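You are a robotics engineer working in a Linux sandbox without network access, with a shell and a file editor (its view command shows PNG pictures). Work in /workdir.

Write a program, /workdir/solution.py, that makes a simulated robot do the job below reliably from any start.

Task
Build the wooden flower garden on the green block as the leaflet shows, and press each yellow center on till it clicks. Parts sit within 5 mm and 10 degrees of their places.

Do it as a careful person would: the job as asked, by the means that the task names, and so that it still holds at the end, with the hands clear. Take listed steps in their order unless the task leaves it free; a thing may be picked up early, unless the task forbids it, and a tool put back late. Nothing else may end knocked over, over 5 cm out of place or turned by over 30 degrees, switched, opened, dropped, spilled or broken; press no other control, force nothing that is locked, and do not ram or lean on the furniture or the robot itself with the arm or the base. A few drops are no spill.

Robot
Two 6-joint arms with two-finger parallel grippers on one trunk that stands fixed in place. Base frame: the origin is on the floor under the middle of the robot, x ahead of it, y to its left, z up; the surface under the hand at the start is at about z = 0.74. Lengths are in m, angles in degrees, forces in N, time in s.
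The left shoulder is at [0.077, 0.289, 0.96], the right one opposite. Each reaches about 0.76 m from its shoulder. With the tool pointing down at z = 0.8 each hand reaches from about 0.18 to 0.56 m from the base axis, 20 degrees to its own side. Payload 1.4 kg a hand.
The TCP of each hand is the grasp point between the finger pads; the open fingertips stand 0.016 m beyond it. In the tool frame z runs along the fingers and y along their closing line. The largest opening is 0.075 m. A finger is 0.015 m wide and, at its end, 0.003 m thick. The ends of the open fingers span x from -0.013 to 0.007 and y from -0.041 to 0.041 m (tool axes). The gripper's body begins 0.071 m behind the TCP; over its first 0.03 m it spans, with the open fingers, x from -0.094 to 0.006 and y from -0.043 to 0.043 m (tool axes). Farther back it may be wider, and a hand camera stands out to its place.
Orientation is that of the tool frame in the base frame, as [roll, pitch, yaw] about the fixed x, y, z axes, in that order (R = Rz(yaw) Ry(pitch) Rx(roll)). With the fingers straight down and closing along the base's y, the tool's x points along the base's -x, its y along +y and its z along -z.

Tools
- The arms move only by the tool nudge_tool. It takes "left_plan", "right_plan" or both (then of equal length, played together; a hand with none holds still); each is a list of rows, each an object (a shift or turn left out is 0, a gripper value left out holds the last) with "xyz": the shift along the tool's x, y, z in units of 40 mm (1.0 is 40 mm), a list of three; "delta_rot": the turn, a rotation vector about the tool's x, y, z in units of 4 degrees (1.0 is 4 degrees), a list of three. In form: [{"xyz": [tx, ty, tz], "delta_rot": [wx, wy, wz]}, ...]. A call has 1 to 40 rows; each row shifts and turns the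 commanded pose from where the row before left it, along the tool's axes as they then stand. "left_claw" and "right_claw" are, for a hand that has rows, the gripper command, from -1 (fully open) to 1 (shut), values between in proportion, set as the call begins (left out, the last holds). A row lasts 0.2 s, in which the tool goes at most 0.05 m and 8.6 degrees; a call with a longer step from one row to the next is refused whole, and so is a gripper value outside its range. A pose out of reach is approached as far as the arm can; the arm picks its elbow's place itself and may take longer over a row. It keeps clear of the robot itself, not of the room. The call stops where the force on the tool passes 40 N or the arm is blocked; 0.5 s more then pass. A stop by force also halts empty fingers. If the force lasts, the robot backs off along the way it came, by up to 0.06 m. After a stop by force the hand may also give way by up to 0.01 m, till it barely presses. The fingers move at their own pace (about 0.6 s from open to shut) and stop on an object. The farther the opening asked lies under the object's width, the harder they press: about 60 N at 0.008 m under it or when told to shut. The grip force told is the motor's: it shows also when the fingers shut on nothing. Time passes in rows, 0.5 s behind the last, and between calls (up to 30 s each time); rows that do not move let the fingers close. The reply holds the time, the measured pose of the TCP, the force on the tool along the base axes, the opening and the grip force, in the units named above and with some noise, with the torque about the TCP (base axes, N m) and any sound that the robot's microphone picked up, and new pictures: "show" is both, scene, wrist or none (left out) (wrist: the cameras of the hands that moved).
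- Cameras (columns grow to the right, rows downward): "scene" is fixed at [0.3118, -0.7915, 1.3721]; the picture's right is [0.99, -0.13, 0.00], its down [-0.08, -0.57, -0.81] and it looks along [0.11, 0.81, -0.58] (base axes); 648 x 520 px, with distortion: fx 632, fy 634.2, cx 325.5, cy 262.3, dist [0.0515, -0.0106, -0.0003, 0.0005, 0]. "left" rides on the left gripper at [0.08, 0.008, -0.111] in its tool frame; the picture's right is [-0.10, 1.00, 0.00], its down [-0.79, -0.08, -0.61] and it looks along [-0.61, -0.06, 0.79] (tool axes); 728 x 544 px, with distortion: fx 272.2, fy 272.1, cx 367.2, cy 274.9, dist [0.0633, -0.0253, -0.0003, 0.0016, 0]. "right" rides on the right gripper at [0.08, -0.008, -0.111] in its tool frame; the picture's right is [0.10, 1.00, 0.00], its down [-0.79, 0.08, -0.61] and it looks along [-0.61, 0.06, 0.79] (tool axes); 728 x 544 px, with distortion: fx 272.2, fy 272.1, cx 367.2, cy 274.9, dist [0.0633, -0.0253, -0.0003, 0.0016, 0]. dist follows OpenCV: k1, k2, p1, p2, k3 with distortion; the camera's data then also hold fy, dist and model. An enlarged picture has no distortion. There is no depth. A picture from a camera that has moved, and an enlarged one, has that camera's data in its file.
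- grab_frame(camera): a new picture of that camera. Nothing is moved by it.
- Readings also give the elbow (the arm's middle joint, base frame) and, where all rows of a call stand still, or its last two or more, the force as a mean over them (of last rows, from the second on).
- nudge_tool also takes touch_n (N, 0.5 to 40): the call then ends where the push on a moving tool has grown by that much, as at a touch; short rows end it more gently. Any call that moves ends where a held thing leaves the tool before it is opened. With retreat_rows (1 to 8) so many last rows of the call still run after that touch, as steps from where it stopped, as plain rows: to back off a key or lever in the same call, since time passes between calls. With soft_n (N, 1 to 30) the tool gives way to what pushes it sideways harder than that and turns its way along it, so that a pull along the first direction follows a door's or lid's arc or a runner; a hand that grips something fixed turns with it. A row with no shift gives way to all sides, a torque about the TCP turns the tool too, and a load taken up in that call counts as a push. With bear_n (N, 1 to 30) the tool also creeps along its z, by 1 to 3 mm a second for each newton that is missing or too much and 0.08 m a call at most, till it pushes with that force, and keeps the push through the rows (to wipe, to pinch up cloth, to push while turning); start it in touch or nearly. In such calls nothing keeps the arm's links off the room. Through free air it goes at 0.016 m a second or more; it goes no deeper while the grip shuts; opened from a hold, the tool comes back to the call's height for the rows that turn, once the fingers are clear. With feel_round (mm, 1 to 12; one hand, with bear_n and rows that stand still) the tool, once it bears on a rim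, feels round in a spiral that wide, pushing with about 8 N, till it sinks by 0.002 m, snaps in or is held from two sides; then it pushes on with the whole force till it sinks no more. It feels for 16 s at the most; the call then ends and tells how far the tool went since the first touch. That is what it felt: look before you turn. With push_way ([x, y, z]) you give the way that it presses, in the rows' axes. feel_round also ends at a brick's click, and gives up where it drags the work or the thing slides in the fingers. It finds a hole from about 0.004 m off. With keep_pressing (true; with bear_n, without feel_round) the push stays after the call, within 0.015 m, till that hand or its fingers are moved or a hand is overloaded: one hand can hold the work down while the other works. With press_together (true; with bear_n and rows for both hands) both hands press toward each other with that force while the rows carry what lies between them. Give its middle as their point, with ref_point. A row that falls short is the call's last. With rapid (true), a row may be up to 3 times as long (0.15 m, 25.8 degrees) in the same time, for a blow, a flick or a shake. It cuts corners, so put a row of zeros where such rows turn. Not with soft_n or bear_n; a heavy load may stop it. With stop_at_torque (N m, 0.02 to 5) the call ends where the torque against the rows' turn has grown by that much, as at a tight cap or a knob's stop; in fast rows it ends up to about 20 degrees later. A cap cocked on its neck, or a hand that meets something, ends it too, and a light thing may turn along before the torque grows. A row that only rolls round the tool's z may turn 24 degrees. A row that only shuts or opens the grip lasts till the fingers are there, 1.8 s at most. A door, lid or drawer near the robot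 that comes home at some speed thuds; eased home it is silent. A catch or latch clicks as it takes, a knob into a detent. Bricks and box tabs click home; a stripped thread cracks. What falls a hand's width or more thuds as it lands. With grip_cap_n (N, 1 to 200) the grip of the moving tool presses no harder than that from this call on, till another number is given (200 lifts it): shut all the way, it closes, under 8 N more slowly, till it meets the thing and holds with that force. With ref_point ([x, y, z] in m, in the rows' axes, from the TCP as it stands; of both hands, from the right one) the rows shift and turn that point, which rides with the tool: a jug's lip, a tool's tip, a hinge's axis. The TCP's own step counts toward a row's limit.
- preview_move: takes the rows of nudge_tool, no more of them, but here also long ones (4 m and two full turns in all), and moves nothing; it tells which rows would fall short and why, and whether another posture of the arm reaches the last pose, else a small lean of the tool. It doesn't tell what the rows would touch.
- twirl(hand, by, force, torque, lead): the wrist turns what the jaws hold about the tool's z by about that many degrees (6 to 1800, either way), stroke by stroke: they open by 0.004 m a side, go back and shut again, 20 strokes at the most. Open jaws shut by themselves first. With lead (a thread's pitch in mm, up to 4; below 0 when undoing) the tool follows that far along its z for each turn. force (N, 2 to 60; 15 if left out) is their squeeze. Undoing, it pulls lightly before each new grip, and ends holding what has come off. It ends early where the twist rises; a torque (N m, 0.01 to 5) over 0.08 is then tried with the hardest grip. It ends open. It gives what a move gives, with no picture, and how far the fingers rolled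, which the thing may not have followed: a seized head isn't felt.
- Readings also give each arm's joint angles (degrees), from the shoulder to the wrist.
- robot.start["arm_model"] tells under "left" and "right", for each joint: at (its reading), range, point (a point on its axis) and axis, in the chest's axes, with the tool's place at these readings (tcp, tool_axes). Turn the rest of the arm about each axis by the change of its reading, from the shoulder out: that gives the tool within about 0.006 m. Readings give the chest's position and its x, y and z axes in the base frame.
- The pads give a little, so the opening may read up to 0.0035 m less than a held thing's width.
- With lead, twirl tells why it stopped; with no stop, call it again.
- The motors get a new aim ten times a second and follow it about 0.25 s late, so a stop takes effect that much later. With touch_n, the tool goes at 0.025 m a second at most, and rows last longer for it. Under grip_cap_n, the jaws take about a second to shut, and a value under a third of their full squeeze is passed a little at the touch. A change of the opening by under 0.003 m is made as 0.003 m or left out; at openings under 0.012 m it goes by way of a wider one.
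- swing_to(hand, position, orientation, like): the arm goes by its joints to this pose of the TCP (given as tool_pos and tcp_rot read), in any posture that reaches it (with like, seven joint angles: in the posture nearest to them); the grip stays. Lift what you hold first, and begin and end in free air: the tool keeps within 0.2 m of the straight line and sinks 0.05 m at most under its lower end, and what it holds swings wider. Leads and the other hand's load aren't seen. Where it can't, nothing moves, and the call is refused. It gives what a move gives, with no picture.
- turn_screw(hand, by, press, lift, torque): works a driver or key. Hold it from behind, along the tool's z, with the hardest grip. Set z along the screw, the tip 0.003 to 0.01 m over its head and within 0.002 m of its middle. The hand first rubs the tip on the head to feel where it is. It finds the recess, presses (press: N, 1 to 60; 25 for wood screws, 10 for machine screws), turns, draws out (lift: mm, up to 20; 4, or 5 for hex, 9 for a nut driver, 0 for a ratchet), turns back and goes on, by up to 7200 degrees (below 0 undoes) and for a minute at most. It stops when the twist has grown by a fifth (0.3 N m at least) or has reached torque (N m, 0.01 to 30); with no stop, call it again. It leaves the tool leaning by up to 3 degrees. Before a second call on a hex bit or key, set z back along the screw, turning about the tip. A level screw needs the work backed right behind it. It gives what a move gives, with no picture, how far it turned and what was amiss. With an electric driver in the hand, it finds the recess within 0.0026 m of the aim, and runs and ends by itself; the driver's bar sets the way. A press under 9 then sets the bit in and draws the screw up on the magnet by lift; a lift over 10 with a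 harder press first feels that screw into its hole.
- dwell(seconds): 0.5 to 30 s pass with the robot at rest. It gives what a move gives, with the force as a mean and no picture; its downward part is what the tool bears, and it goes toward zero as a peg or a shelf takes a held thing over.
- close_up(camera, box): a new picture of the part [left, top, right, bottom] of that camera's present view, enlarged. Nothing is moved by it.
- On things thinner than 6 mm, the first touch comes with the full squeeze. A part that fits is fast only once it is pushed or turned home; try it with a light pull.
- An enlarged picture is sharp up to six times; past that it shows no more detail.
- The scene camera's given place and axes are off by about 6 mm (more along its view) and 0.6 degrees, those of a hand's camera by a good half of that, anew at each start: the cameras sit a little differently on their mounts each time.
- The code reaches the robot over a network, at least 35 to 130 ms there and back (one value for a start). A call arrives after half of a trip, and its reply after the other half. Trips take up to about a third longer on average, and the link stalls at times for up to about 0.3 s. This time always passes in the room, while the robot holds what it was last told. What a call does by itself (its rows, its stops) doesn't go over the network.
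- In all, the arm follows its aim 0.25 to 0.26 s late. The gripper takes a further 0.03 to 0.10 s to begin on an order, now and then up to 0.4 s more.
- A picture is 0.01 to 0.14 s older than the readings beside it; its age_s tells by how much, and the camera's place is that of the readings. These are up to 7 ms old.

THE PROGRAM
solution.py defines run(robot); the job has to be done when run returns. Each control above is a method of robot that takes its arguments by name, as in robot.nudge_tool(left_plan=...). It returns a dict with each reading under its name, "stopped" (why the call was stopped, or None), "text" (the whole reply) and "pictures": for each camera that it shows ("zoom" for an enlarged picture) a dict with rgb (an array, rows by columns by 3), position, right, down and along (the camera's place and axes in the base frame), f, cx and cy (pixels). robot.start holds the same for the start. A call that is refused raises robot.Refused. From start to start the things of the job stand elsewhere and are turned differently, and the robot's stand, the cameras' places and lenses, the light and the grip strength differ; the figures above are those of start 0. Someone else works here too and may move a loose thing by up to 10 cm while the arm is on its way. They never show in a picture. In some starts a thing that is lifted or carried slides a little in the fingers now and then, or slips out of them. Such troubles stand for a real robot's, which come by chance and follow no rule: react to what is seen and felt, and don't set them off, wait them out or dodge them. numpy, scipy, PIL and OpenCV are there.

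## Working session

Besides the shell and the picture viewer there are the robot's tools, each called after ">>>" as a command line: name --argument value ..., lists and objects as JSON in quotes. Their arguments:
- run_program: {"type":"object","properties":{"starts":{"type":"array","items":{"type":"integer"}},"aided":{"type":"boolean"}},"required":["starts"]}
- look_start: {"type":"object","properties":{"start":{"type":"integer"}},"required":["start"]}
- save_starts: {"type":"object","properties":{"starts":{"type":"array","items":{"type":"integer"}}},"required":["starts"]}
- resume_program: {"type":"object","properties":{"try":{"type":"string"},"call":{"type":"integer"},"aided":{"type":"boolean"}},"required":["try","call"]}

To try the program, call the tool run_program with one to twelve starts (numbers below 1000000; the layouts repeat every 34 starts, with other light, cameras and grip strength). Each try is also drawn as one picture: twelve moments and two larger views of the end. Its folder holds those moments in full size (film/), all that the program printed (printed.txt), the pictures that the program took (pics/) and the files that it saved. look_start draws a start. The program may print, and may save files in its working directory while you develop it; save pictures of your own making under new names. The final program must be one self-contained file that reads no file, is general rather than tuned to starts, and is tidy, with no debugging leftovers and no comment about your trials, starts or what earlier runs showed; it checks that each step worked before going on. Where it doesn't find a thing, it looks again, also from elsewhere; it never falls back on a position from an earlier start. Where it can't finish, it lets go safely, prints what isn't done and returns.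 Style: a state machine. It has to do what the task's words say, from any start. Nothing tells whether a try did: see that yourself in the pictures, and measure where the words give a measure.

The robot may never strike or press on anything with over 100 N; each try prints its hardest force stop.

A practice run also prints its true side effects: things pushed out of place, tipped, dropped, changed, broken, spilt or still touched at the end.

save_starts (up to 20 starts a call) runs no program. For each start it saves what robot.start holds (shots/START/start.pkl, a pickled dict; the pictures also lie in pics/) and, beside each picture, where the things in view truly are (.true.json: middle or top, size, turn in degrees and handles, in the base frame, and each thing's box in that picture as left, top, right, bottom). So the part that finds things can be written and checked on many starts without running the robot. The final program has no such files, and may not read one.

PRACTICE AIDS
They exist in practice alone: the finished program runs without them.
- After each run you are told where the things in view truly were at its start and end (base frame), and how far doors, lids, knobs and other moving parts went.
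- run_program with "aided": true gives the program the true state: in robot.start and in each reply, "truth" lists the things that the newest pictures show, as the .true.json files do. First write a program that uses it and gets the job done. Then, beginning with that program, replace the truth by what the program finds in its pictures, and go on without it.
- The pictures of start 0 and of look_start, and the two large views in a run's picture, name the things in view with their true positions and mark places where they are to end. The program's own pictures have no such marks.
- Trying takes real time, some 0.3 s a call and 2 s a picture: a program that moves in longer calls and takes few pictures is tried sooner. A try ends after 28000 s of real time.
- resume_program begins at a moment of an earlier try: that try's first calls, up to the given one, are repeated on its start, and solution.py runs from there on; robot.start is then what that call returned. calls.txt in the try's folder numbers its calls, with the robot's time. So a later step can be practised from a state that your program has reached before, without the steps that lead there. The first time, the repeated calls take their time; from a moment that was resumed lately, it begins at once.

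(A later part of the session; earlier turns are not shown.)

```bash
cd /workdir; cat src/h_plan.py src/i_crew.py
```

```text
# --------------------------------------------------------------------------
# Planning: grips, ways through the air, and spots to set a part down between
# --------------------------------------------------------------------------

PAD, HOVER, ARM_RADIUS = 10 * MM, 45 * MM, 55 * MM
LEANS = np.array([-16, -8, 0, 8, 15, 22, 29, 35, 41]) * DEG
NEVER, RELAY_COST = 1000.0, 4.0
COST = operator.itemgetter(0)


class Grip:
    """The tool's pose T in a part's frame."""

    def __init__(self, pads, heading, width, lean):
        turn = tool_turn(heading * DEG, lean)
        dip = 6 * (np.cos(lean) - 1) + 5.5 * abs(np.sin(lean))  # of the fingertips' corner, in mm
        self.T = pose((np.array(pads) + dip * UP) * MM - turn[:, 2] * PAD, turn)
        self.width, self.lean = width * MM, lean
        self.wide = min(self.width + 18 * MM, FULL_OPENING)
        self.slack = min(self.width + 9 * MM, FULL_OPENING)


def equal_poses(thing, T):
    count = thing.kind.symmetry
    return [T @ pose(turn=rot_z(2 * np.pi * k / count)) for k in range(count)]


class Space:
    """The room a hand has among some things, given as clouds of points.

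    The leaflet leans back somewhere behind the parts and is not measured, so
    reaching past the far edge of the ground that they cover counts as a risk.
    """

    def __init__(self, clouds, ground):
        self.points = np.vstack([[0, 0, 0], *clouds])
        self.tall = np.vstack([[0, 0, 0], self.points[self.points[:, 2] > TABLE + 0.06]])
        self.lanes = np.arange(-0.8, 0.8, 0.02)
        aside = np.maximum(np.abs(self.lanes[:, None] - ground[:, 1]) - 0.06, 0)
        self.edge = (ground[:, 0] - 0.3 * aside).max(1)

    def gap(self, shape, T):
        return min(shape.gap(apply(inv(T), self.points)), TRUNK.gap(apply(T, shape.corners)))

    def arm_gap(self, hand, q):
        """How far the forearm and the wrist stay from the things."""
        joints, gaps = arm_chain(q, hand.side)[0], []
        for start, link in zip(joints[1:3], np.diff(joints[1:], axis=0)):
            shares = np.clip((self.tall - start) @ link / (link @ link), 0, 1)
            gaps.append(norm(self.tall - start - np.outer(shares, link), axis=1).min() - ARM_RADIUS)
        return min(gaps)

    def overreach(self, shape, T):
        x, y, z = apply(T, shape.corners).T
        return max((x - np.interp(y, self.lanes, self.edge) - 0.35 * (z - TABLE)).max(), 0)

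    def cost(self, hand, T, opening, rise):
        """How awkward it is to come straight down to T from that far above."""
        shape, error = finger_shape(round(opening / MM), True), hand.told @ inv(hand.world())
        postures = [inverse(error @ shifted(T, up * UP), hand.side) for up in (0, rise)]
        room = min(map(leeway, postures))
        if room < 3 * DEG:
            return NEVER
        above_tips = shape.corners[shape.corners[:, 2] < 0]
        gap = min(apply(T, above_tips)[:, 2].min() - TABLE, self.arm_gap(hand, postures[0]),
                  *(self.gap(shape, shifted(T, up * UP)) for up in np.linspace(0, 1.5 * rise, 4)))
        if gap < 2 * MM:
            return NEVER
        twisted = (postures[0][4] - np.pi / 2) ** 2 + 0.2 * postures[0][5] ** 2
        return (6 * np.exp(-room / (9 * DEG)) + 8 * np.exp(-gap / (5 * MM)) + twisted
                + (self.overreach(shape, T) / (20 * MM)) ** 2)

    def best(self, hand, part, T, grip, opening, rise):
        """The cost and the pose of the handiest among a part's poses that look the same as T."""
        return min(((self.cost(hand, same @ grip.T, opening, rise), same) for same in equal_poses(part, T)), key=COST)

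    def route(self, hand, goal, load):
        """Postures that lead to the goal posture over everything, or None."""
        error = inv(hand.told) @ hand.world()
        solids = [(hand.shape, error)] + ([(load.shape, error @ load.local)] if load else [])

        def room(q):
            T = forward(q, hand.side)
            gap = min(min(self.gap(shape, T @ at), apply(T @ at, shape.corners)[:, 2].min() - TABLE)
                      for shape, at in solids)
            return min(gap, self.arm_gap(hand, q) + 0.008), self.overreach(hand.shape, T @ error)

        def leg(a, b, ends):
            start, end = forward(a, hand.side), forward(b, hand.side)
            length = norm(start[:3, 3] - end[:3, 3]) + 0.12 * np.abs(a - b).max()
            risk = 0.0
            for q in np.linspace(a, b, int(length / 0.012) + 3)[1:]:
                gap, over = room(q)
                place = forward(q, hand.side)[:3, 3]
                least = min(0.016, *(near - 0.002 + 0.1 * norm(place - at) for at, near, _ in ends))
                if gap < least:
                    return NEVER
                risk = max(risk, 8 * (0.03 - gap) * (least == 0.016), 8 * (over - max(far for *_, far in ends)))
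            return length + risk

        def stations(q):
            T = forward(q, hand.side)
            inward = unit((shoulder(hand.side) - T[:3, 3]) * [1, 1, 0])
            raised = [inverse(shifted(T, up * UP + back * inward), hand.side)
                      for up in (0.04, 0.09, 0.14, 0.19, 0.25, 0.31) for back in (0, 0.06, 0.14) if back < up]
            return [q] + [station for station in raised if leeway(station) > 2 * DEG]

        ends = [(forward(q, hand.side)[:3, 3], *room(q)) for q in (hand.q, goal)]
        outs, ins = ([(leg(station, q, ends) if station is not q else 0, station) for station in stations(q)]
                     for q in (hand.q, goal))
        best, path = NEVER, None
        for (out, a), (back, b) in sorted(itertools.product(outs, ins), key=lambda pair: pair[0][0] + pair[1][0]):
            if out + back + 0.12 * np.abs(a - b).max() < best:
                cost = out + back + leg(a, b, ends)
                if cost < best:
                    best, path = cost, [a] * (a is not hand.q) + [b] * (b is not goal) + [goal]
        return path


class Step:
    """One part of the leaflet: its kind, what it goes onto, where (mm), and how deep (mm).

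    Once a part is on, the verdict on how it sits is 'good', 'askew', or None until it has been seen.
    """

    def __init__(self, name, base, place, depth):
        self.name, self.base, self.seat, self.depth = name, base, at_mm(*place), depth * MM
        self.mouth = min(depth, 42) * MM  # a leaf slips easily over the thin tip; the shaft below is the tight fit
        self.part, self.verdict = None, None
        self.hauls = self.looks = 0

    def goal(self):
        return self.base.world() @ self.seat

    def play(self):
        """The covariance of where the part may lie once it is on."""
        if self.base.name == 'lawn':
            return spread([0.3, 0.3, 0.1], [1.5, 0.2, 0.2] if self.name == 'fence' else [2, 2, 0])
        return spread([0.3, 0.3, 0.2], [1, 1, 0 if self.name == 'center' else 12])


def leaflet(things):
    named = {thing.name: thing for thing in things}
    lawn, stems = named['lawn'], [(named[size + ' stem'], STEM_HEIGHTS[size]) for size in ('short', 'middling', 'long')]
    return [Step('fence', lawn, (*FENCE_SLOT, -HOLE_DEPTH), HOLE_DEPTH),
            Step('toadstool', lawn, (*TOADSTOOL_HOLE, -HOLE_DEPTH), HOLE_DEPTH),
            *(Step(size + ' stem', lawn, (*STEM_HOLES[size], -HOLE_DEPTH), HOLE_DEPTH)
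              for size in ('long', 'middling', 'short')),
            *(Step('leaf', stem, (0, 0, height - 60), 60) for stem, height in stems),
            *(Step(colour + ' blossom', stem, (0, 0, height - 18), 18)
              for colour, (stem, height) in zip(('pink', 'red', 'purple'), stems)),
            *(Step('center', stem, (0, 0, height - 9), 9) for stem, height in stems)]


Way = collections.namedtuple('Way', 'cost hand grip T')
Haul = collections.namedtuple('Haul', 'cost part hand grip spot')


def room_for(part, things, done=()):
    """The space among all things but the part, as it is now or as it will be when some steps are done.

    Until the holder is found, its stems may stand anywhere.
    """
    found = [thing for thing in things if thing.found and not isinstance(thing.parent, Hand)]
    ground = np.vstack([[0.42, 0, TABLE], *(apply(thing.world(), thing.shape.corners) for thing in found)])
    clouds = [thing.cloud() for thing in found if thing is not part and not (done and thing.packed)]
    goals = {things[0].name: things[0].world()}
    for step in done:
        goals[step.name] = goals[step.base.name] @ step.seat
        clouds.append(apply(goals[step.name], KINDS[step.name].shape.cloud))
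    if not things[1].found:
        clouds.append(SEARCH_GRID[::8, ::8].reshape(-1, 3) + (TABLE + 0.18) * UP)
    return Space(clouds, ground)


def ways(space, hands, part, T, rise, letting_go):
    """For every hand and grip, the best way to come down on a part at T."""
    for hand, hold, lean in itertools.product(hands, part.kind.holds, LEANS):
        grip = Grip(*hold, lean)
        cost, at = space.best(hand, part, T, grip, grip.slack if letting_go else grip.wide, rise)
        yield Way(cost, hand, grip, at)


def spots(part, things):
    """Free places on the table amid the things, the most central and roomy first."""
    found = [thing for thing in things if thing.found]
    hull = ConvexHull(np.vstack([apply(thing.world(), thing.shape.corners)[:, :2] for thing in found]))
    others = cKDTree(np.vstack([thing.cloud()[:, :2] for thing in found if thing is not part]))
    grid = SEARCH_GRID[::10, :440:10].reshape(-1, 3)[:, :2]
    inside = -(grid @ hull.equations[:, :2].T + hull.equations[:, 2]).max(1)
    room = others.query(grid)[0] - part.kind.rests[0].reach
    cost = norm(grid - [0.36, -0.04], axis=1) - 3 * np.minimum(room, 0.045) - 3 * np.minimum(inside, 0.02)
    return [grid[k] for k in np.argsort(cost) if room[k] > 0.015 and inside[k] > 0][:14]


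def relay(part, picks, places, now, later, things, limit):
    """The cheapest haul under a limit to a spot, by one of the picks now and then by one of the places' grips."""
    rest, best = part.kind.rests[0], Haul(limit, part, None, None, None)
    picks, places = sorted(picks, key=COST)[:2], sorted(places, key=COST)[:3]
    for spot, yaw in itertools.product(spots(part, things), np.arange(0, 2 * np.pi / rest.symmetry, 22.5 * DEG)):
        if best.cost < picks[0].cost + places[0].cost + RELAY_COST + 0.5:
            break
        T = pose([*spot, 0], rot_z(yaw)) @ rest.T
        first = min((way._replace(cost=way.cost + now.best(way.hand, part, T, way.grip, way.grip.wide, HOVER)[0])
                     for way in picks), key=COST)
        if first.cost + RELAY_COST < best.cost:
            second = min(way.cost + later.best(way.hand, part, T, way.grip, way.grip.wide, HOVER)[0] for way in places)
            best = min(best, Haul(first.cost + second + RELAY_COST, part, first.hand, first.grip, T), key=COST)
    return best if best.hand else None


def plan(step, part, hands, things):
    """The cheapest haul: straight to the part's place, or to a spot where it can be gripped anew."""
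    space = room_for(part, things)
    picks = list(ways(space, hands, part, part.handy(), HOVER, False))
    places = [way._replace(cost=way.cost + ((way.grip.lean - 8 * DEG) / (20 * DEG)) ** 2)
              for way in ways(space, hands, part, step.goal(), step.depth + 0.02, True)]
    best = min((Haul(pick.cost + place.cost, part, pick.hand, pick.grip, None) for pick, place in zip(picks, places)),
               key=COST)
    if part.placed or not part.kind.rests:
        return best
    return relay(part, picks, places, space, space, things, best.cost) or best


def plan_ahead(steps, part, hands, things):
    """A haul that gets a part out from behind the flowers before they stand, if that pays."""
    last = max(number for number, step in enumerate(steps) if step.name == part.name)
    now, later = room_for(part, things), room_for(part, things, steps[:last])
    picks, hemmed = (list(ways(space, hands, part, part.world(), HOVER, False)) for space in (now, later))
    if min(hemmed, key=COST).cost < min(picks, key=COST).cost + 2.5:
        return None
    stem = next(step for step in steps if step.name == steps[last].base.name)
    places = ways(later, hands, part, stem.goal() @ steps[last].seat, 0.03, True)
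    return relay(part, picks, places, now, later, things, NEVER)


def clear_share(eye, points, colour, solids):
    """The share of some points of a colour that an eye can make out among solids."""
    hidden = np.zeros(len(points), bool)
    for shape, T in solids:
        hidden |= shape.hides(apply(inv(T), eye), apply(inv(T), points), 2 * MM, colour)
    return 1 - hidden.mean()


def sight_poses(hand, step, T):
    """Tool poses above and beside T, best first, that show both the held part's foot and the mouth that it is at."""
    part, space = hand.load, room_for(hand.load, hand.things)
    others = [(thing.shape, thing.world()) for thing in hand.things if thing.found and thing not in (part, step.base)]
    around = box((-4, 4), (-4, 4), (-3, 3)) * MM
    mouth = apply(step.goal(), around + step.depth * UP)
    axes = np.array([np.cross(T[:3, 1], UP), T[:3, 1], UP])
    poses = []
    for offset in np.array(list(itertools.product((0, 14, 28), (0, -16, 16), (14, 28)))) * MM:
        tool = shifted(T, offset @ axes)
        eye, held = apply(tool, hand.camera.local[:3, 3]), tool @ part.local
        clear = (2 * clear_share(eye, mouth, step.base.kind.colour, others + [(part.shape, held), (hand.shape, tool)])
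                 + clear_share(eye, apply(held, around), part.kind.colour, others + [(step.base.shape, step.base.world())]))
        cost = min(space.cost(hand, tool, hand.opening, 0), NEVER) / 2 - 8 * clear + norm(offset) / (15 * MM)
        if cost < NEVER / 4 and space.gap(part.shape, held) > 6 * MM:
            poses.append((cost, tool))
    return [tool for _, tool in sorted(poses, key=COST)]


def vantages(hands, thing, things):
    """Hands and tool poses, best first, from which the camera looks at a thing from near by."""
    space, middle = room_for(None, things), apply(thing.world(), thing.shape.middle)
    others = [(other.shape, other.world()) for other in things if other.found and other is not thing]
    marks = apply(thing.world(), thing.shape.core(thing.kind.colour))
    poses = []
    for hand, heading, up in itertools.product(hands, np.arange(-80, 81, 40) * DEG, (0.06, 0.1, 0.15)):
        T = pose(middle + up * UP + rot_z(heading) @ [-0.3 * up, 0, 0], tool_turn(heading, 12 * DEG))
        cost = space.cost(hand, T, FULL_OPENING, 0.02)
        if cost < NEVER and space.gap(hand.shape, T) > 0.015:
            clear = clear_share(apply(T, hand.camera.local[:3, 3]), marks, thing.kind.colour, others)
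            poses.append((cost / 2 - 6 * clear + up / 0.05 + hand.parked, hand, T))
    return [(hand, T) for _, hand, T in sorted(poses, key=COST)]

# --------------------------------------------------------------------------
# What a hand can do
# --------------------------------------------------------------------------

STIFFNESS = np.array([80, 80, 80, 10, 10, 10.0])  # of the joints, in N m per radian
IN_FINGERS = spread([2, 0.3, 2], [0.8, 2.5, 0.8])


class Setback(Exception):
    """Something did not go as planned."""


class Worker(Hand):
    """A hand that moves, looks and grips among the things."""

    def __init__(self, robot, belief, name, things):
        super().__init__(robot, belief, name)
        self.things, self.load, self.parked = things, None, False

    @property
    def holding(self):
        return self.squeeze > 10 and self.opening > 2 * MM

    def reach(self, T):
        q = self.posture(T)
        if q is None or leeway(q) < -2 * DEG:
            raise Setback('out of reach')
        return q

    def move(self, path, stride, free=True, **options):
        self.parked, self.burden = False, np.zeros(6)
        done = self.follow(path, stride, free, **options)
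        if self.load and not self.holding:
            raise Setback(f'the {self.load.name} has slipped out of the fingers')
        if not done:
            raise Setback('the hand ran into something')

    def travel(self, goal, **options):
        """Go to a posture over everything."""
        if self.adrift:
            self.adrift = False
            self.resync()
        path = room_for(self.load, self.things).route(self, goal, self.load)
        if not path:
            raise Setback('there is no free way')
        self.move(path, 0.04, **options)

    def park(self):
        if not self.parked:
            self.travel(inverse(pose([0.26, -0.38 * self.side, 1.04], tool_turn(0, 15 * DEG)), self.side))
            self.parked = True

    def glide(self, T, stride=0.02, free=False, **options):
        """Go straight to a true pose nearby."""
        here = self.world()
        step = pose_twist(inv(here) @ T)
        shares = np.linspace(0, 1, int(max(norm(step[:3]) / 0.025, norm(step[3:]) / (6 * DEG))) + 2)[1:]
        self.move([self.reach(between(here, T, share)) for share in shares], stride, free, **options)

    def lift(self, height, **options):
        self.glide(shifted(self.world(), height * UP), **options)

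    def settle(self, T, above):
        """Come down on T from a pose above it, every joint with a run-up, which makes it stop true."""
        near = self.reach(T)
        run_up = self.reach(above) - near
        self.move([near + np.copysign(np.maximum(np.abs(run_up), 0.6 * DEG), run_up)], 0.02)
        self.move([near], 0.005)

    def bear(self, T, force, **options):
        """Stay at T and push the held part with a force, by leading each joint as its softness needs."""
        def foot(q):
            return apply(forward(q, self.side), self.load.local[:3, 3])

        torques = np.array([foot(self.q + step) - foot(self.q) for step in np.eye(6) * 1e-5]) @ force / 1e-5
        friction = self.lag.mean(0) + np.tanh(torques / 0.5) * (self.lag[1] - self.lag[0]) / 2
        self.burden = -torques
        target = forward(self.reach(T) + friction + torques / STIFFNESS, self.side)
        step = pose_twist(inv(self.aim) @ target)
        rows = int(max(norm(step[:3]) / 0.005, norm(step[3:]) / (2 * DEG))) + 1
        return self.send([between(self.aim, target, (k + 1) / rows) for k in range(rows)], 1, **options)

    def claw(self, opening):
        return {self.name + '_claw': 1 - 2 * opening / FULL_OPENING}

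    def fingers(self, opening, **options):
        self.send([], 4, **self.claw(opening), **options)

    def view(self):
        """The picture that came with the last move, else a new one."""
        pictures = self.reply['pictures']
        if self.name not in pictures:
            pictures.update(self.robot.grab_frame(camera=self.name)['pictures'])
        return View(self, pictures[self.name], self.things)

    def close_up(self, wide, points):
        """An enlarged view of some points of the base frame."""
        picture = wide.picture
        pixels = picture.project(apply(inv(self.camera.world()), points))
        size = np.array([picture.width, picture.height])
        half = size * np.clip(((np.ptp(pixels, axis=0) + 24) / size).max(), 1 / 6, 0.6) / 2
        middle = np.clip((pixels.min(0) + pixels.max(0)) / 2, half, size - half)
        box = np.r_[middle - half, middle + half].round().astype(int).tolist()
        view = View(self, self.robot.close_up(camera=self.name, box=box)['pictures']['zoom'], self.things)
        self.told = view.picture.told @ inv(picture.told) @ self.told
        self.arrive(inverse(self.told, self.side))
        return view

    def loosen(self, share=1.0):
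        """Allow for the held part having slid between the pads."""
        lever = carry(inv(pose(PAD * UP)) @ self.load.local)
        self.load.doubt(lever @ IN_FINGERS @ lever.T * share ** 2)
```

```bash
cd /workdir; cat src/j_machine.py
```

```text
# --------------------------------------------------------------------------
# The state machine
# --------------------------------------------------------------------------

NAMES = ('lawn', 'holder', 'long stem', 'middling stem', 'short stem', 'fence', 'pink blossom', 'purple blossom',
         'red blossom', 'toadstool', 'leaf', 'leaf', 'leaf', 'center', 'center', 'center')

# Where to look round from: the hand, its x and y, heading and lean.  The first round is always made.
FIRST_ROUND = (('right', 0.24, -0.14, 0, 10), ('right', 0.24, -0.26, 0, 0), ('right', 0.36, -0.32, 20, 0),
               ('right', 0.36, -0.20, -40, 10), ('right', 0.44, -0.20, 0, 10),
               ('left', 0.24, -0.02, 0, 10), ('left', 0.36, 0.04, -20, 10), ('left', 0.36, 0.28, -80, 0))
SECOND_ROUND = (('left', 0.36, 0.22, 40, 0), ('left', 0.28, 0.28, -80, 0), ('left', 0.24, 0.04, 0, 0),
                ('right', 0.44, -0.26, 0, 20), ('right', 0.40, -0.26, -60, 30), ('right', 0.32, -0.44, 40, 0))


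class Gardener:
    """Each state is a method that does its piece of work, checks it, and returns the next state."""

    def __init__(self, robot):
        belief = Belief()
        self.refusal = robot.Refused
        self.things = [Thing(belief, name) for name in NAMES]
        self.lawn, self.steps = self.things[0], leaflet(self.things)
        self.hands = {name: Worker(robot, belief, name, self.things) for name in ('right', 'left')}
        self.hand, self.step, self.haul, self.part = self.hands['right'], self.steps[0], None, None
        self.turn = 0.0  # which of the part's equal poses it is put on in
        self.sights = self.blind = self.setbacks = 0
        self.in_the_way, self.inspected, self.trouble = [], False, None

    def run(self, state):
        while state:
            try:
                state = state()
            except (Setback, self.refusal) as trouble:
                self.trouble, self.setbacks = str(trouble), self.setbacks + 1
                state = self.recover if self.setbacks < 40 else None

    # Helpers

    def use(self, hand):
        """Only one hand works at a time; the other waits at its own side."""
        for other in self.hands.values():
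            if other is not hand and not other.parked:
                self.hand = other
                other.park()
        self.hand = hand

    def able_hands(self):
        return [hand for hand in self.hands.values() if hand.has_bearings]

    def look_from(self, name, x, y, heading, lean):
        self.use(self.hands[name])
        T = pose([x, y, 0.99], tool_turn(heading * DEG, lean * DEG))
        self.hand.travel(inverse(T, self.hand.side), show='wrist')
        self.hand.view().review()

    def flower(self, step):
        """The done steps whose parts move when this step's part is touched: a stem and all that is on it."""
        root = step.part if step.base is self.lawn else step.base
        return [other for other in self.steps if other.part and root in (other.part, other.base)]

    def unsettle(self, step):
        """Allow for a stem having toppled to another side of its hole, and for what is on it having turned."""
        for other in self.flower(step):
            turn = rot_z(yaw_of(other.part.local))
            other.part.put(other.base, other.seat @ pose(turn=turn), other.play())

    def grasp_pose(self):
        part, grip = self.part, self.haul.grip
        cost, T = room_for(part, self.things).best(self.hand, part, part.handy(), grip, grip.wide, HOVER)
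        return T @ grip.T if cost < NEVER else None

    def tool_at(self, up):
        """Where the tool has to be for the held part to be so far above its goal."""
        goal = self.haul.spot if self.haul.spot is not None else self.step.goal()
        return goal @ pose(up * UP, rot_z(self.turn)) @ inv(self.part.local)

    def offset(self):
        """Where the held part's foot is from its seat, along the seat's axes."""
        return apply(inv(self.step.goal()), self.part.world()[:3, 3])

    def meeting(self):
        """Points around the held part's foot and around the mouth that it goes to."""
        foot = self.part.shape.points[self.part.shape.points[:, 2] < 0.02]
        mouth = box((-9, 9), (-9, 9), (-20 * (self.step.base is not self.lawn), 0)) * MM + self.step.depth * UP
        return np.vstack([apply(self.part.world(), foot), apply(self.step.goal(), mouth)])

    # States

    def survey(self):
        for vantage in FIRST_ROUND + SECOND_ROUND:
            if vantage in FIRST_ROUND or not all(thing.found for thing in self.things):
                self.look_from(*vantage)
        self.in_the_way = [thing for thing in self.things if thing.name in {step.name for step in self.steps[5:]}]
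        return self.choose

    def prepare(self):
        """Move a part while it can still be reached, if the flowers would hem it in."""
        self.part = self.in_the_way.pop()
        if not (self.part.found and self.lawn.found):
            return self.choose
        self.haul, self.sights, self.blind = plan_ahead(self.steps, self.part, self.able_hands(), self.things), 0, 0
        return self.approach if self.haul else self.choose

    def choose(self):
        """See to the parts that are on, then take up the next step with the part and grip that suit it best."""
        unseen = [step for step in self.steps if step.part and not step.verdict and step.looks < 4]
        askew = [step for step in self.steps[::-1] if step.verdict == 'askew' and step.hauls < 6]
        undone = [step for step in self.steps if not step.part][:1]
        if self.in_the_way:
            return self.prepare
        if unseen:
            self.step = unseen[-1]
            return self.inspect
        if not askew and not undone and not self.inspected:
            self.inspected = True
            for step in self.steps:
                step.verdict, step.looks = None, 0
            return self.choose
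        self.step = step = next(iter(askew + undone), None)
        if not step or step.hauls >= 8:
            return self.finish
        step.hauls += 1
        parts = [step.part] if step.part else [
            thing for thing in self.things if thing.name == step.name and thing.found and not thing.placed]
        hauls = [plan(step, part, self.able_hands(), self.things) for part in parts]
        if not hauls or min(hauls, key=COST).cost >= NEVER:
            return self.choose if step.part else self.search
        self.haul = min(hauls, key=COST)
        self.part, self.sights, self.blind = self.haul.part, 0, 0
        return self.approach

    def search(self):
        for vantage in FIRST_ROUND + SECOND_ROUND:
            self.look_from(*vantage)
            if any(thing.name == self.step.name and thing.certain and not thing.placed for thing in self.things):
                break
        return self.choose

    def approach(self):
        """Hover over the part and see exactly where it is now."""
        self.use(self.haul.hand)
        hand, part, T = self.hand, self.part, self.grasp_pose()
        if T is None:
            return self.choose
        hand.travel(hand.reach(shifted(T, HOVER * UP)), show='wrist', **hand.claw(self.haul.grip.wide))
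        before, view = part.world(), hand.view()
        part.doubt(spread([2, 2, 0], [0, 0, 3]) * (part.parent is None))
        view.review()
        if not part.found or norm(part.world()[:3, 3] - before[:3, 3]) > 0.02:
            return self.choose
        if not hand.close_up(view, apply(part.world(), part.shape.corners)).observe(part, 6) and not part.placed:
            part.eyes = []
            return self.choose
        return self.grip

    def grip(self):
        """Come down, see that the part still lies between the fingers, and shut them."""
        hand, part, grip, T = self.hand, self.part, self.haul.grip, self.grasp_pose()
        if T is None:
            return self.choose
        hand.glide(shifted(T, (HOVER - 8 * MM) * UP), free=True)
        for _ in range(3):
            if norm((hand.world() - T)[:2, 3]) > 2 * MM:
                hand.settle(shifted(T, (HOVER - 8 * MM) * UP), shifted(T, HOVER * UP))
        hand.glide(T, 0.007, show='wrist')
        view = hand.view()
        if not view.observe(part, 3) and view.filled(part)[1] < 0.55 and not part.placed:
            part.eyes = []
            raise Setback(f'the {part.name} is no longer there')
        T = min((same @ grip.T for same in equal_poses(part, part.handy())), key=lambda tool: norm(tool - T))
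        hand.fingers(0)
        if not -4.5 * MM < hand.opening - grip.width < 3 * MM:
            raise Setback(f'the fingers missed the {part.name}')
        slip = (inv(hand.world()) @ T)[:3, 3] * [1, 0, 1]
        part.put(hand, shifted(inv(grip.T), slip), np.zeros((6, 6)))
        hand.load, part.packed = part, False
        hand.loosen(0.5)
        if part.placed:
            return self.straighten
        hand.lift(HOVER)
        return self.carry

    def carry(self):
        """Bring the part to where the camera sees both it and what it goes onto."""
        hand, part, step, grip, spot = self.hand, self.part, self.step, self.haul.grip, self.haul.spot
        goal, above = (step.goal(), step.depth + 0.015) if spot is None else (spot, 0.02)
        cost, T = room_for(part, self.things).best(hand, part, goal, grip, grip.slack, above)
        self.turn = yaw_of(inv(goal) @ T)
        poses = sight_poses(hand, step, self.tool_at(step.depth)) if spot is None else [self.tool_at(above)]
        self.sights += 1
        if cost >= NEVER or not poses or self.sights > 12:
            raise Setback(f'the {part.name} cannot be put on as it is held')
        hand.travel(hand.reach(poses[self.blind % min(len(poses), 6)]), show='wrist')
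        return self.sight if spot is None else self.set_down

    def sight(self):
        """Measure the held part and what it goes onto in the same pictures."""
        hand, part, step = self.hand, self.part, self.step
        view, expected = hand.view(), step.goal()
        hand.loosen(1 + min(self.blind, 3))
        self.unsettle(step)
        if not view.take_bearings(self.lawn):
            raise Setback('the lawn is not in sight')
        if norm(step.goal()[:3, 3] - expected[:3, 3]) > 0.02:
            return self.carry
        fit = self.blind and view.fit(part, 20)
        if fit:
            hand.belief.learn(hand.camera, part, fit, for_good=False)
        close = hand.close_up(view, self.meeting())
        held = close.observe(part, 15)
        riders = [other.part for other in self.flower(step) if 'blossom' in other.name]
        riders = [close.observe(rider, 6) for rider in riders]
        base = close.observe(step.base, 15)
        if not held or 'stem' in part.name and not held.confirms(np.zeros(3), 4.2 * MM):
            self.blind += 1
            return self.carry
        tip = (step.seat[2, 3] + step.depth) * UP
        if step.base is not self.lawn and not any(riders) and not (base and base.confirms(tip, 2.9 * MM)):
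            self.blind += 1
            return self.carry
        for thing in [part] + [other.part for other in self.flower(step)]:
            view.observe(thing, 3)
        return self.line_up

    def line_up(self):
        """Hold the part just over the mouth, and make sure of it in a last look."""
        hand, part, step = self.hand, self.part, self.step
        if step.mouth < step.depth:
            hand.glide(self.tool_at(step.depth + 14 * MM))
            hand.glide(self.tool_at(step.depth + 3 * MM), 0.006)
            hand.glide(self.tool_at(step.depth - 5 * MM), 0.004)
            if self.offset()[2] > step.depth - 2 * MM:
                return self.back_out
        for looked in (False, True):
            for allowed in (0.6, 0.6, 0.7, 0.8, 1.0, 1.3) if looked else (1.0, 1.5):
                if looked and norm(self.offset()[:2]) < allowed * MM:
                    break
                hand.settle(self.tool_at(step.mouth + 2.5 * MM), self.tool_at(step.mouth + 13 * MM))
                if norm(self.offset()[:2]) < allowed * MM:
                    break
            if not looked:
                view = hand.view()
                hand.loosen(0.15)
                if not view.observe(self.lawn, 2) and view.filled(self.lawn)[0] > 0.4:
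                    return self.back_out
                close = hand.close_up(view, self.meeting())
                if not close.observe(part, 3):
                    return self.back_out
                close.observe(step.base, 3)
                for other in self.flower(step):
                    (close if 'blossom' in other.name else view).observe(other.part, 2)
        return self.enter

    def enter(self):
        """Lower the part bit by bit, and feel from how far it sinks whether it goes on."""
        hand, step = self.hand, self.step
        last = 3 * MM if step.name == 'center' else -0.7 * MM
        heights = step.mouth - np.array([5.5, 11.5, 21, 31]) * MM
        for height in [*heights[heights > last + 2 * MM], last]:
            hand.glide(self.tool_at(height), 0.004)
            if self.offset()[2] > height + 3.2 * MM:
                return self.back_out
        return self.press if step.name == 'center' else self.release

    def back_out(self):
        self.hand.glide(self.tool_at(self.step.depth + 14 * MM), 0.01)
        return self.carry

    def press(self):
        """Press a center on along its stem, harder and harder, until it clicks."""
        hand, along, clicked = self.hand, -self.step.goal()[:3, 2], False
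        for force in range(4, 38, 3):
            free = hand.bear(self.tool_at(self.offset()[2] - 0.6 * MM), force * along, **PRESS)
            clicked = 'snap' in hand.reply['text'] or 'click' in hand.reply['text']
            if clicked or not free:
                break
        for force in np.linspace(force * free, 0, 4)[1:]:
            hand.bear(self.tool_at(self.offset()[2] + 1.2 * MM), force * along, **PRESS)
        return self.release if clicked else self.back_out

    def straighten(self):
        """Turn a part that sits askew about its stem, and put it down on its seat."""
        hand, part, period = self.hand, self.part, 2 * np.pi / self.part.kind.symmetry
        hand.view().observe(part, 6)
        self.turn = round(yaw_of(inv(self.step.goal()) @ part.world()) / period) * period
        hand.glide(self.tool_at(max(self.offset()[2], 0.3 * MM)), 0.004)
        hand.glide(self.tool_at(-0.3 * MM), 0.004)
        return self.release

    def release(self):
        hand, part, step = self.hand, self.part, self.step
        hand.fingers(self.haul.grip.slack)
        part.put(step.base, step.seat, step.play())
        hand.load, hand.burden, part.placed, step.part = None, np.zeros(6), True, part
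        for other in self.flower(step):
            other.verdict, other.looks = None, 0
        hand.lift(max(step.depth + 0.015, HOVER), show='wrist')
        return self.check

    def inspect(self):
        """Go and look at a part that is on, from a new side each time."""
        step = self.step
        poses = vantages(self.able_hands(), step.part, self.things)
        step.looks += 1
        if not poses:
            return self.choose
        hand, T = poses[(step.looks - 1) * 2 % len(poses)]
        self.use(hand)
        hand.travel(hand.reach(T), show='wrist', **hand.claw(FULL_OPENING))
        return self.check

    def check(self):
        """Judge how the step's part sits, and all else that shares its stem."""
        hand, steps = self.hand, self.flower(self.step)
        view = hand.view()
        self.unsettle(self.step)
        if not view.take_bearings(self.lawn):
            return self.choose
        parts = [apply(step.part.world(), step.part.shape.corners) for step in steps[len(steps) > 1:]]
        close = hand.close_up(view, np.vstack(parts))
        view.observe(steps[0].part, 6)
        for step in steps[::-1]:
            part = step.part
            part.doubt(spread([0, 0, 2], 0))
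            if close.observe(part, 12):
                error = pose_twist(inv(step.seat) @ part.local)
                turned = abs(wrap(error[5], 2 * np.pi / part.kind.symmetry)) > 6 * DEG and part.kind.symmetry < ROUND
                step.verdict = 'askew' if turned or error[2] > 3.5 * MM else 'good'
            elif len(steps) > 1 and step is steps[0]:
                step.verdict = steps[1].verdict and 'good'
            else:
                sight, coloured = view.filled(part)
                if step.looks and sight > 0.5 and coloured < 0.25:
                    step.part, step.verdict, part.placed, part.eyes = None, None, False, []
        return self.choose

    def set_down(self):
        hand, part = self.hand, self.part
        hand.loosen()
        hand.view().observe(part, 6)
        hand.glide(self.tool_at(-1.5 * MM), 0.008)
        hand.fingers(self.haul.grip.wide)
        part.lay(self.haul.spot, 3, 5)
        hand.load = None
        hand.lift(HOVER)
        return self.choose

    def recover(self):
        """Get clear, and go on from what the hand still holds."""
        hand, part = self.hand, self.hand.load
        print('setback:', self.trouble)
        if part and not hand.holding:
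            part.lay(pose([*part.world()[:2, 3], TABLE]))
            hand.load, part.eyes, part.placed = None, [], False
        if hand.load:
            if self.sights > 12:
                return self.finish
            hand.lift(0.03)
            return self.carry
        if hand.squeeze > 10:
            hand.fingers(self.haul.grip.wide)
        if hand.world()[2, 3] < 0.96:
            hand.lift(HOVER, show='wrist')
        hand.view().review()
        return self.choose

    def finish(self):
        for hand in self.hands.values():
            self.hand = hand
            hand.park()
        for step in self.steps:
            if step.verdict != 'good':
                print('not done:', step.name, step.verdict)


PRESS = {}


def run(robot):
    gardener = Gardener(robot)
    gardener.run(gardener.survey)
```

```bash
cd /workdir; cat dev/trace.py dev/opt.py dev/sm.py dev/xlib.py dev/fv.py dev/th.py dev/mock.py dev/pl1.py; nproc; free -g
```

```text
# dev wrapper: traces states, fits and moves; checkpoints for resume
import copy
TN={'fence':'picket fence','lawn':'lawn block','holder':'stem block','toadstool':'wooden toadstool','leaf':'leaf pair','center':'flower center'}
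OUT=open('trace.txt','w'); G=[None]
def say(*a): print(*a,file=OUT,flush=True)
def fm(x,n=1): return '['+' '.join(('%.'+str(n)+'f')%v for v in x)+']'
Spy.__getstate__=lambda s:{'x':0}
Spy.__setstate__=lambda s,d:None
def _ga(s,name):
    if name.startswith('__') or name=='r': raise AttributeError(name)
    def f(**k):
        r=getattr(s.r,name)(**k); s.note(name,k,r); return r
    return f
Spy.__getattr__=_ga
_fit=View.fit
def fit(self,thing,restarts=0,start=None):
    made=[]; F=globals()['Fit']
    class Rec(F):
        def __init__(s,*a,**k): F.__init__(s,*a,**k); made.append(s)
    globals()['Fit']=Rec
    try: r=_fit(self,thing,restarts,start)
    finally: globals()['Fit']=F
    b=r or max(made,key=lambda f:f.count); g=G[0]
    if g and (thing is g.part or thing.placed or thing.name=='lawn'):
        n=max(i for i,e in enumerate(LOG) if e['pics'] and abs(next(iter(e['pics'].values()))['f']-self.picture.f)<.01)
        LOG[n]['extra'].setdefault('fits',[]).append(dict(name=thing.name,ok=r is not None,T=b.T,guess=b.guess,prior=inv(b.trust),start=start,restarts=restarts,screens=[(next((t.name for t in self.things if t.shape is sh),round(self.hand.opening/MM)),T) for sh,T in self.screens(thing)]))
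        say('    #%d %s %s f%d sup %.2f n%d d%s s%s'%(n,'fit' if r else 'FAIL',thing.name,self.picture.f,b.support,b.count,fm(vec(inv(b.guess)@b.T)),fm(sig(b.cov),2)))
    return r
View.fit=fit
_send=Arm.send
def send(self,aims,still=0,**o):
    r=_send(self,aims,still,**o); g=G[0]; t=self.reply['text']
    ex=' '.join(l for l in t.split('\n') if not l.startswith(('left','right','chest','time','stops so')) and 'ictur' not in l)[:200]
    if g and g.now in('line_up','enter','straighten','release','press','grip','set_down') or not r:
        say('    @%d t%.0f'%(len(LOG)-1,self.reply['time']),'off',fm(g.offset()/MM) if self.load and g.step else fm(self.world()[:3,3]/MM),'F',fm(self.force),'op %.1f sq %.0f'%(self.opening/MM,self.squeeze),'' if r else 'STOP',ex if (not r or 'heard' in t) else '')
    return r
Arm.send=send
def wrap_state(name):
    f=getattr(Gardener,name)
    def g(self):
        self.now=name; G[0]=self
        if name in CHECKPOINTS: rf,self.refusal=self.refusal,None; pickle.dump(self,open('ck%03d.pkl'%(len(LOG)-1),'wb')); self.refusal=rf
        say('%s @%d t%.0f'%(name.upper(),len(LOG)-1,self.hand.reply['time']),*(('%s %s lean %.0f x%.0f cost %.1f%s'%(self.part.name,self.haul.hand.name,self.haul.grip.lean/DEG,self.haul.grip.T[0,3]/MM,self.haul.cost,' RELAY'*(self.haul.spot is not None)),) if name=='approach' else (self.trouble,) if name=='recover' else ()))
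        if name=='choose': say('    ',''.join('.?#P'[int(t.found)+int(t.certain)+int(t.placed)] for t in self.things))
        if name=='choose' and sum(s.part is not None for s in self.steps)>=LIMIT: return self.finish
        if name=='enter': say('    =off',fm(self.offset()/MM),'tilt %.1f'%(tilt_of(self.step.goal())/DEG))
        r=f(self)
        if name=='check': say('    =chk',' '.join('%s:%s'%(s.name[:3]+s.name[-1],'?' if not s.verdict else ('!'*(s.verdict!='good')+'%.0f/%.0f'%(wrap(yaw_of(s.part.local),2*np.pi/s.part.kind.symmetry)/DEG if s.part.kind.symmetry<ROUND else tilt_of(s.part.local)/DEG,(s.part.local[2,3]-s.seat[2,3])/MM))) for s in self.flower(self.step)))
        return r
    g.__name__=name; setattr(Gardener,name,g)
CHECKPOINTS=('choose',); LIMIT=99; RESUME=None
for _n in [n for n in('survey','choose','search','approach','grip','carry','sight','line_up','enter','back_out','straighten','press','release','check','set_down','recover','finish','inspect') if hasattr(Gardener,n)]: wrap_state(_n)
def run(robot):
    import types; m=types.ModuleType(__name__); m.__dict__.update(globals()); sys.modules[__name__]=m
    R=Spy(robot)
    try:
        if RESUME:
            g=pickle.load(open(RESUME,'rb'))
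            for h in g.hands.values(): h.robot=R
            g.refusal=R.Refused; g.run(g.choose)
        else: g=Gardener(R); g.run(g.survey)
    finally: R.dump()
LIMIT=99
PRESS=dict(show='wrist')
# compact view of a trace: python3 dev/sm.py RUN [from_call to_call]
import sys,re
run=sys.argv[1]; lo,hi=(int(sys.argv[2]),int(sys.argv[3])) if len(sys.argv)>2 else (0,99999)
out=''; now=''; at=0; seen=set()
for l in open(f'/workdir/runs/{run}/trace.txt'):
    w=l.split()
    if not l.startswith(' '):
        now=w[0]; at=int(w[1][1:])
        if not lo<=at<=hi: continue
        if now=='APPROACH': out+='\n'+' '.join(w[1:2]+w[3:]).replace(' lean ',' ').replace(' cost ',' c').replace(' x-0','').replace('right','R').replace('left','L')+':'
        elif now in('RECOVER','SEARCH','SET_DOWN','STRAIGHTEN','FINISH'): out+=' <'+' '.join(w[:2]+w[3:]+w[2:3]*(now=='FINISH'))+'>'
        elif now=='SIGHT': out+=' S'+w[1]
        elif now=='BACK_OUT': out+='X'
        elif now=='INSPECT': out+=' I'+w[1]
        continue
    if not lo<=at<=hi: continue
    if 'FAIL' in l and now in('APPROACH','SIGHT','LINE_UP','CHECK','SET_DOWN','GRIP') and not(now=='APPROACH' and 'lawn' in l) and (w[0],w[2]) not in seen:
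        m=re.search(r'f(\d+) sup (\S+) n(\d+)',l); seen.add((w[0],w[2]))
        if int(m[1])>300 and now!='LINE_UP' or 'lawn' in l or now=='GRIP' or '-v' in sys.argv: out+=' !%s%s(%s)'%(w[2][:4],w[0],m[2][1:])
    if w[0]=='=off': x=re.findall(r'-?\d+\.\d',l); out+=' (%s,%s t%.0f)'%(x[0],x[1],float(x[3]))
    if w[0]=='=chk': out+=' {'+' '.join(v.split(':')[1] for v in w[1:])+'}'
    if w[0][0]=='@' and now in('ENTER','PRESS'):
        x=[float(v) for v in re.search(r'off \[(.*?)\]',l)[1].split()]
        if now=='ENTER': out=re.sub(r'>-?\d+$','',out)+'>%.0f'%x[2]
        elif 'snap' in l or 'STOP' in l: out+=' %s%.0fN(%.0f,%.0f)'%('*' if 'snap' in l else 'STOP',float(re.search(r'F \[\S+ \S+ (\S+)\]',l)[1]),x[0],x[1])
    elif 'heard' in l: out+=' <'+w[0]+l[l.index('heard'):].strip()[5:20]+'>'
print(out)
import sys,pickle,time,os
LOG=[]
class Spy:
    """dev wrapper: logs all calls (pictures as files)"""
    def __init__(s,robot): s.r=robot; s.start=robot.start; s.Refused=robot.Refused; s.tag=''; s.note('start',{},robot.start)
    def note(s,name,k,r):
        e={a:b for a,b in r.items() if a!='pictures'}
        e['pics']={c:dict(p) for c,p in r.get('pictures',{}).items()}
        for c,p in e['pics'].items():
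            p['file']=f'i{len(LOG):03d}_{c}.png'; cv2.imwrite(p['file'],p.pop('rgb')[:,:,::-1],[16,1])
        e.update(call=name,kw=k,tag=s.tag,extra={}); LOG.append(e)
    def dump(s): pickle.dump(LOG,open('log.pkl','wb'))
    def __getattr__(s,name):
        def f(**k):
            r=getattr(s.r,name)(**k); s.note(name,k,r); return r
        return f
def truth(reply):
    T={}
    for t in reply.get('truth',[]): T.setdefault(t['name'],[]).append(t)
    return T
np.set_printoptions(precision=2,suppress=True,linewidth=170,sign=' ',floatmode='fixed')
def vec(T): x=pose_twist(T); return np.r_[x[:3]/MM,x[3:]/DEG]
def sig(c): s=np.sqrt(np.abs(np.diag(c))); return np.r_[s[:3]/MM,s[3:]/DEG]
# python3 dev/fv.py [-w WIDTH] RUN:N[:name] ...  redo logged fits with the current code and draw them
from devlib import *
_L={}
def log(run):
    if run not in _L: _L[run]=pickle.load(open(f'/workdir/runs/{run}/log.pkl','rb'))
    return _L[run]
def scr(f): return [(KINDS[n].shape if isinstance(n,str) else finger_shape(n,True),T) for n,T in f['screens']]
def refit(run,n,f,P=None,**k):
    P=P or pic('/workdir/runs/'+run,log(run)[n]); return Fit(P,KINDS[f['name']].shape,f['guess'],f['prior'],scr(f),**k)
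if __name__=='__main__':
    A=sys.argv[1:]; W=480
    if A[0]=='-w': W=int(A[1]); A=A[2:]
    ims=[]
    for a in A:
        run,n,*nm=a.split(':'); n=int(n); e=log(run)[n]; P=pic('/workdir/runs/'+run,e)
        fs=[f for f in e['extra'].get('fits',[]) if not nm or nm[0] in f['name']]; fs=list({f['name']:f for f in fs}.values())
        F=[refit(run,n,f,P,start=f['T'] if np.trace(f['prior'][:3,:3])>4e-4 else None) for f in fs]
        for f,x in zip(fs,F): print(a,f['name'],'sup %.2f n%d'%(x.support,x.count),vec(inv(x.guess)@x.T))
        crop=(0,0,P.width,P.height)
        if nm and fs and P.f<300:
            px=P.project(apply(F[0].T,KINDS[fs[0]['name']].shape.points)); c=(px.max(0)+px.min(0))/2; r=max(np.ptp(px,axis=0).max()*.6,30); c=np.clip(c,[r*4/3,r],[P.width-r*4/3,P.height-r]); crop=(c[0]-r*4/3,c[1]-r,c[0]+r*4/3,c[1]+r)
        k=max(1,round(W/(crop[2]-crop[0])))
        ims.append(cv2.resize(draw(P,fits=F,scale=k,crop=crop),(W,W*3//4),interpolation=cv2.INTER_AREA))
    c=min(len(ims),max(1,1460//W)); ims+=[ims[0]*0]*(-len(ims)%c)
    cv2.imwrite('/workdir/dev/t1.png',np.vstack([np.hstack(ims[i:i+c]) for i in range(0,len(ims),c)]))
# truth history: python3 dev/th.py RUN namepart
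import pickle,sys,numpy as np
L=pickle.load(open(f'/workdir/runs/{sys.argv[1]}/log.pkl','rb')); seen=[]
for i,e in enumerate(L):
    for t in e.get('truth',[]):
        if sys.argv[2] in t['name'] and e['pics']:
            k=(*np.round(np.array(t['centre'])*1000).astype(int).tolist(),int(t['yaw']),t['tilt'])
            if not any(np.abs(np.subtract(k,s)).max()<=1 for s in seen): seen.append(k); print(i,k,end='; ')
print()
# crude offline robot (no physics) to shake out programming errors: python3 dev/mock.py START [event...]
from devlib import *
from lay import things
import runpy,shutil
TN={'fence':'picket fence','lawn':'lawn block','holder':'stem block','toadstool':'wooden toadstool','leaf':'leaf pair','center':'flower center'}
RGB=dict(purple=(130,60,180),pink=(240,120,170),red=(200,35,35),wood=(205,150,90),yellow=(230,190,30),lawn=(140,180,80),green=(35,110,45),white=(235,232,225),dark=(35,35,35))
@functools.lru_cache(None)
def dense(sh): return (np.random.default_rng(0).dirichlet([.7]*3,60)@np.vstack([h.points[h.simplices] for h in sh.hulls])).reshape(-1,3)
class Refused(Exception): pass
class Mock:
    Refused=Refused
    def __init__(s,n,hook=None):
        st=pickle.load(open(f'/workdir/shots/{n}/start.pkl','rb')); TR=things(n); s.t=0; s.hook=hook; s.n=0
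        s.T={h:rp(st,h) for h in('left','right')}; s.op={h:.075 for h in s.T}; s.held={h:None for h in s.T}; s.M={h:inv(s.T[h])@Picture(st['pictures'][h]).told for h in s.T}; s.th=[]
        for nm in NAMES:
            x=[x for x in TR if x['name']==TN.get(nm,nm)][0]; TR.remove(x); s.th.append([nm,pose([*x['centre'][:2],x['foot_top_z'][nm in('lawn','holder')]],rot_z(x['yaw']*DEG))])
        s.start=s.reply(['left','right'])
    def shot(s,h,box=None):
        C=s.T[h]@s.M[h]; f,cx,cy=272.,364.,272.
        if box: k=728/(box[2]-box[0]); f,cx,cy=f*k,(cx-box[0])*k,(cy-box[1])*k
        im=np.full((1088,1456,3),150,np.uint8); B=inv(C); polys=[]
        for sh,T,rank in [(KINDS[n].shape,T,n in('lawn','holder')) for n,T in s.th]+[(finger_shape(round(s.op[h]/MM),False),s.T[h],0)]:
            p=apply(B@T,sh.points)
            if p[:,2].min()<.004: continue
            px=np.int32(np.clip((p[:,:2]/p[:,2:]*f+[cx,cy]+.25)*2*16,-3e5,3e5)); d=norm(p,axis=1)
            for l,c in zip(sh.lumps,sh.colours): polys.append((rank*9+d[l].mean(),cv2.convexHull(px[l]),np.array(RGB[c])*(.75 if sh.rims else 1)))
            for l in sh.tops: polys.append((rank*8+d.min()-.001,cv2.convexHull(px[l]),np.array(RGB[sh.colours[0]])))
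            for l in sh.rims: polys.append((rank*7+d.min()-.002,cv2.convexHull(px[l]),np.array(RGB[sh.colours[0]])*.2))
        for _,p,c in sorted(polys,key=lambda x:-x[0]): cv2.fillConvexPoly(im,p,tuple(map(float,c)),8,4)
        return dict(rgb=cv2.resize(im,(728,544),interpolation=cv2.INTER_AREA),position=C[:3,3],right=C[:3,0],down=C[:3,1],along=C[:3,2],f=f,cx=cx+.5,cy=cy+.5)
    def reply(s,show=(),text=''):
        s.__dict__.setdefault('held',{}); r=dict(time=s.t,stopped=None,text=text,pictures={h:s.shot(h) for h in show})
        for h,T in s.T.items():
            r.update({h+'_tool_pos':T[:3,3].tolist(),h+'_tcp_rot':Rotation.from_matrix(T[:3,:3]).as_euler('xyz',degrees=True).tolist(),h+'_opening':s.op[h],h+'_finger_force':60*(s.held[h] is not None),h+'_ft_force':[0,0,0]})
        return r
    def swing_to(s,hand,position,orientation,like): s.aim[hand]=s.T[hand]; return s.reply()
    def grab_frame(s,camera): return dict(text='',stopped=None,pictures={camera:s.shot(camera)})
    def close_up(s,camera,box): return dict(text='',stopped=None,pictures={'zoom':s.shot(camera,box)})
    def nudge_tool(s,show=None,**k):
        h='left' if 'left_plan' in k else 'right'; side=1 if h=='right' else -1; text=''; s.n+=1
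        if not hasattr(s,'aim'): s.aim=dict(s.T); s.q={g:inverse(s.T[g],1 if g=='right' else -1) for g in s.T}
        assert 1<=len(k[h+'_plan'])<=40
        if s.hook: s.hook(s,h)
        if h+'_claw' in k:
            c=k[h+'_claw']; assert -1<=c<=1; s.op[h]=(1-c)/2*.075; s.held[h]=None
            for t in s.th[2:]:
                p=apply(inv(s.T[h])@t[1],dense(KINDS[t[0]].shape)); p=p[(np.abs(p[:,0])<.006)&(np.abs(p[:,2]-.008)<.008)&(np.abs(p[:,1])<.0375)]
                if len(p) and c>.9: s.op[h]=min((w[2]*MM for w in KINDS[t[0]].holds),key=lambda w:abs(w-np.ptp(p[:,1])))-.001; s.held[h]=(t,shifted(inv(s.T[h])@t[1],[0,-(p[:,1].max()+p[:,1].min())/2,0])); break
        for row in k[h+'_plan']:
            x=np.r_[np.array(row['xyz'])*.04,np.array(row['delta_rot'])*4*DEG]; assert norm(x[:3])<=.05 and norm(x[3:])<=8.6*DEG,x
            s.aim[h]=s.aim[h]@twist_pose(x); c=inverse(s.aim[h],side); s.t+=.2
            if c is None: text='out of reach'; s.aim[h]=s.T[h]; break
            q=np.clip(s.q[h],c-FRICTION_LAG[1],c-FRICTION_LAG[0]); T=forward(q,side)
            if s.held[h]:
                t,L=s.held[h]; W=T@L; floor=TABLE-(KINDS[t[0]].shape.points@W[2,:3]).min()
                for n,o in s.th:
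                    if o is t[1]: continue
                    d=apply(inv(o),W[:3,3])
                    if n=='lawn' and abs(d[0])<.11 and abs(d[1])<.05: floor=max(floor,.748)
                    if 'stem' in n and norm(d[:2])<.02 and t[0][-4:] in('leaf','ssom','nter'): floor=max(floor,o[2,3]+(STEM_HEIGHTS[n[:-5]]-{'leaf':60,'ssom':18,'nter':9}[t[0][-4:]])*MM)
                if W[2,3]<floor:
                    if W[2,3]<floor-.02 and t[0]=='center': text='heard: snap'
                    T=shifted(s.T[h],min(floor-t[1][2,3],0)*UP); q=inverse(T,side)
                t[1]=T@L
            s.q[h],s.T[h]=q,T
        s.t+=.5
        return s.reply([h] if show else (),text)
if __name__=='__main__':
    n=int(sys.argv[1]); d=f'/workdir/runs/mock{n}'; shutil.rmtree(d,ignore_errors=True); os.makedirs(d); os.chdir(d)
    hook=None
    if len(sys.argv)>2: exec(open(sys.argv[2]).read())
    m=Mock(n,hook); t0=time.time(); runpy.run_path('/workdir/solution.py')['run'](m)
    print('calls',m.n,'sim %.0f real %.0f'%(m.t,time.time()-t0)); print([(n[:3],*np.int32(np.round(apply(inv(m.th[0][1]),T[:3,3])/MM)).tolist()) for n,T in m.th[2:]])
from devlib import *
from lay import things
class R: pass
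NAMES=['lawn','holder','long stem','middling stem','short stem','fence','pink blossom','purple blossom','red blossom','toadstool','leaf','leaf','leaf','center','center','center']
TN={'fence':'picket fence','lawn':'lawn block','holder':'stem block','toadstool':'wooden toadstool','leaf':'leaf pair','center':'flower center'}
def world(s):
    r=R(); r.start=pickle.load(open(f'shots/{s}/start.pkl','rb'))
    B=Belief(); H=[Hand(r,B,h) for h in('right','left')]; TH=[]; TR=things(s)
    for h in H: h.arrive(inverse(pose([.24,-.38*h.side,1.06],tool_turn(0,10*DEG)),h.side)); h.told=forward(h.q,h.side)
    for n in NAMES:
        t=Thing(B,n); c=[x for x in TR if x['name']==TN.get(n,n)]; TH.append(t)
        if not c:
            if n=='holder':
                f=[x for x in TR if x['name']=='picket fence']; l=[x for x in TR if x['name']=='short stem']
                if not f or not l: continue
                W=min((pose([*f[0]['centre'][:2],.764],rot_z(f[0]['yaw']*DEG+a))@at_mm(0,22) for a in(0,np.pi)),key=lambda W:norm(apply(W,[-.025,.022,0])[:2]-l[0]['centre'][:2]))
                t.put(None,W,spread(1,1)); t.eyes=[0]
            continue
        x=c[0]; TR.remove(x); t.put(None,pose([*x['centre'][:2],x['foot_top_z'][n in('lawn','holder')]],rot_z(x['yaw']*DEG)),spread(1,1)); t.eyes=[0]
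    if TH[5].found and TH[1].found: TH[5].put(TH[1],at_mm(0,-22,-18),spread(1,1))
    return B,H,TH
if __name__=='__main__':
  for s in map(int,sys.argv[1:]):
    t0=time.time(); B,H,TH=world(s); out=[]
    ST=leaflet(TH)
    for p in TH[6:]:
        if p.found and p.name!='toadstool' and TH[1].found:
            h=plan_ahead(ST,p,H,TH)
            if h: out.append('[%s%s:%.0f]'%(p.name[:2],h.hand.name[0].upper(),h.cost)); p.put(None,h.spot,spread(1,1))
    for st in ST:
        for k in range(3):
            c=[t for t in TH if t.name==st.name and t.found and not t.placed]
            if not c or not st.base.found: out.append('?'); break
            h=min((plan(st,p,H,TH) for p in c),key=COST)
            (h.cost>5.5 or h.spot is not None) and out.append('%s%s%d:%.0f%s'%(st.name[:2],h.hand.name[0].upper(),round(h.grip.lean/DEG),h.cost,'>'*(h.spot is not None)))
            if h.spot is not None: h.part.put(None,h.spot,spread(1,1))
            else: h.part.put(st.base,st.seat,spread(1,1)); h.part.placed=True; break
    print(s,'%.0fs'%(time.time()-t0),' '.join(out),flush=True)
2
               total        used        free      shared  buff/cache   available
Mem:               3           0           3           0           0           3
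Swap:              0           0           0
```

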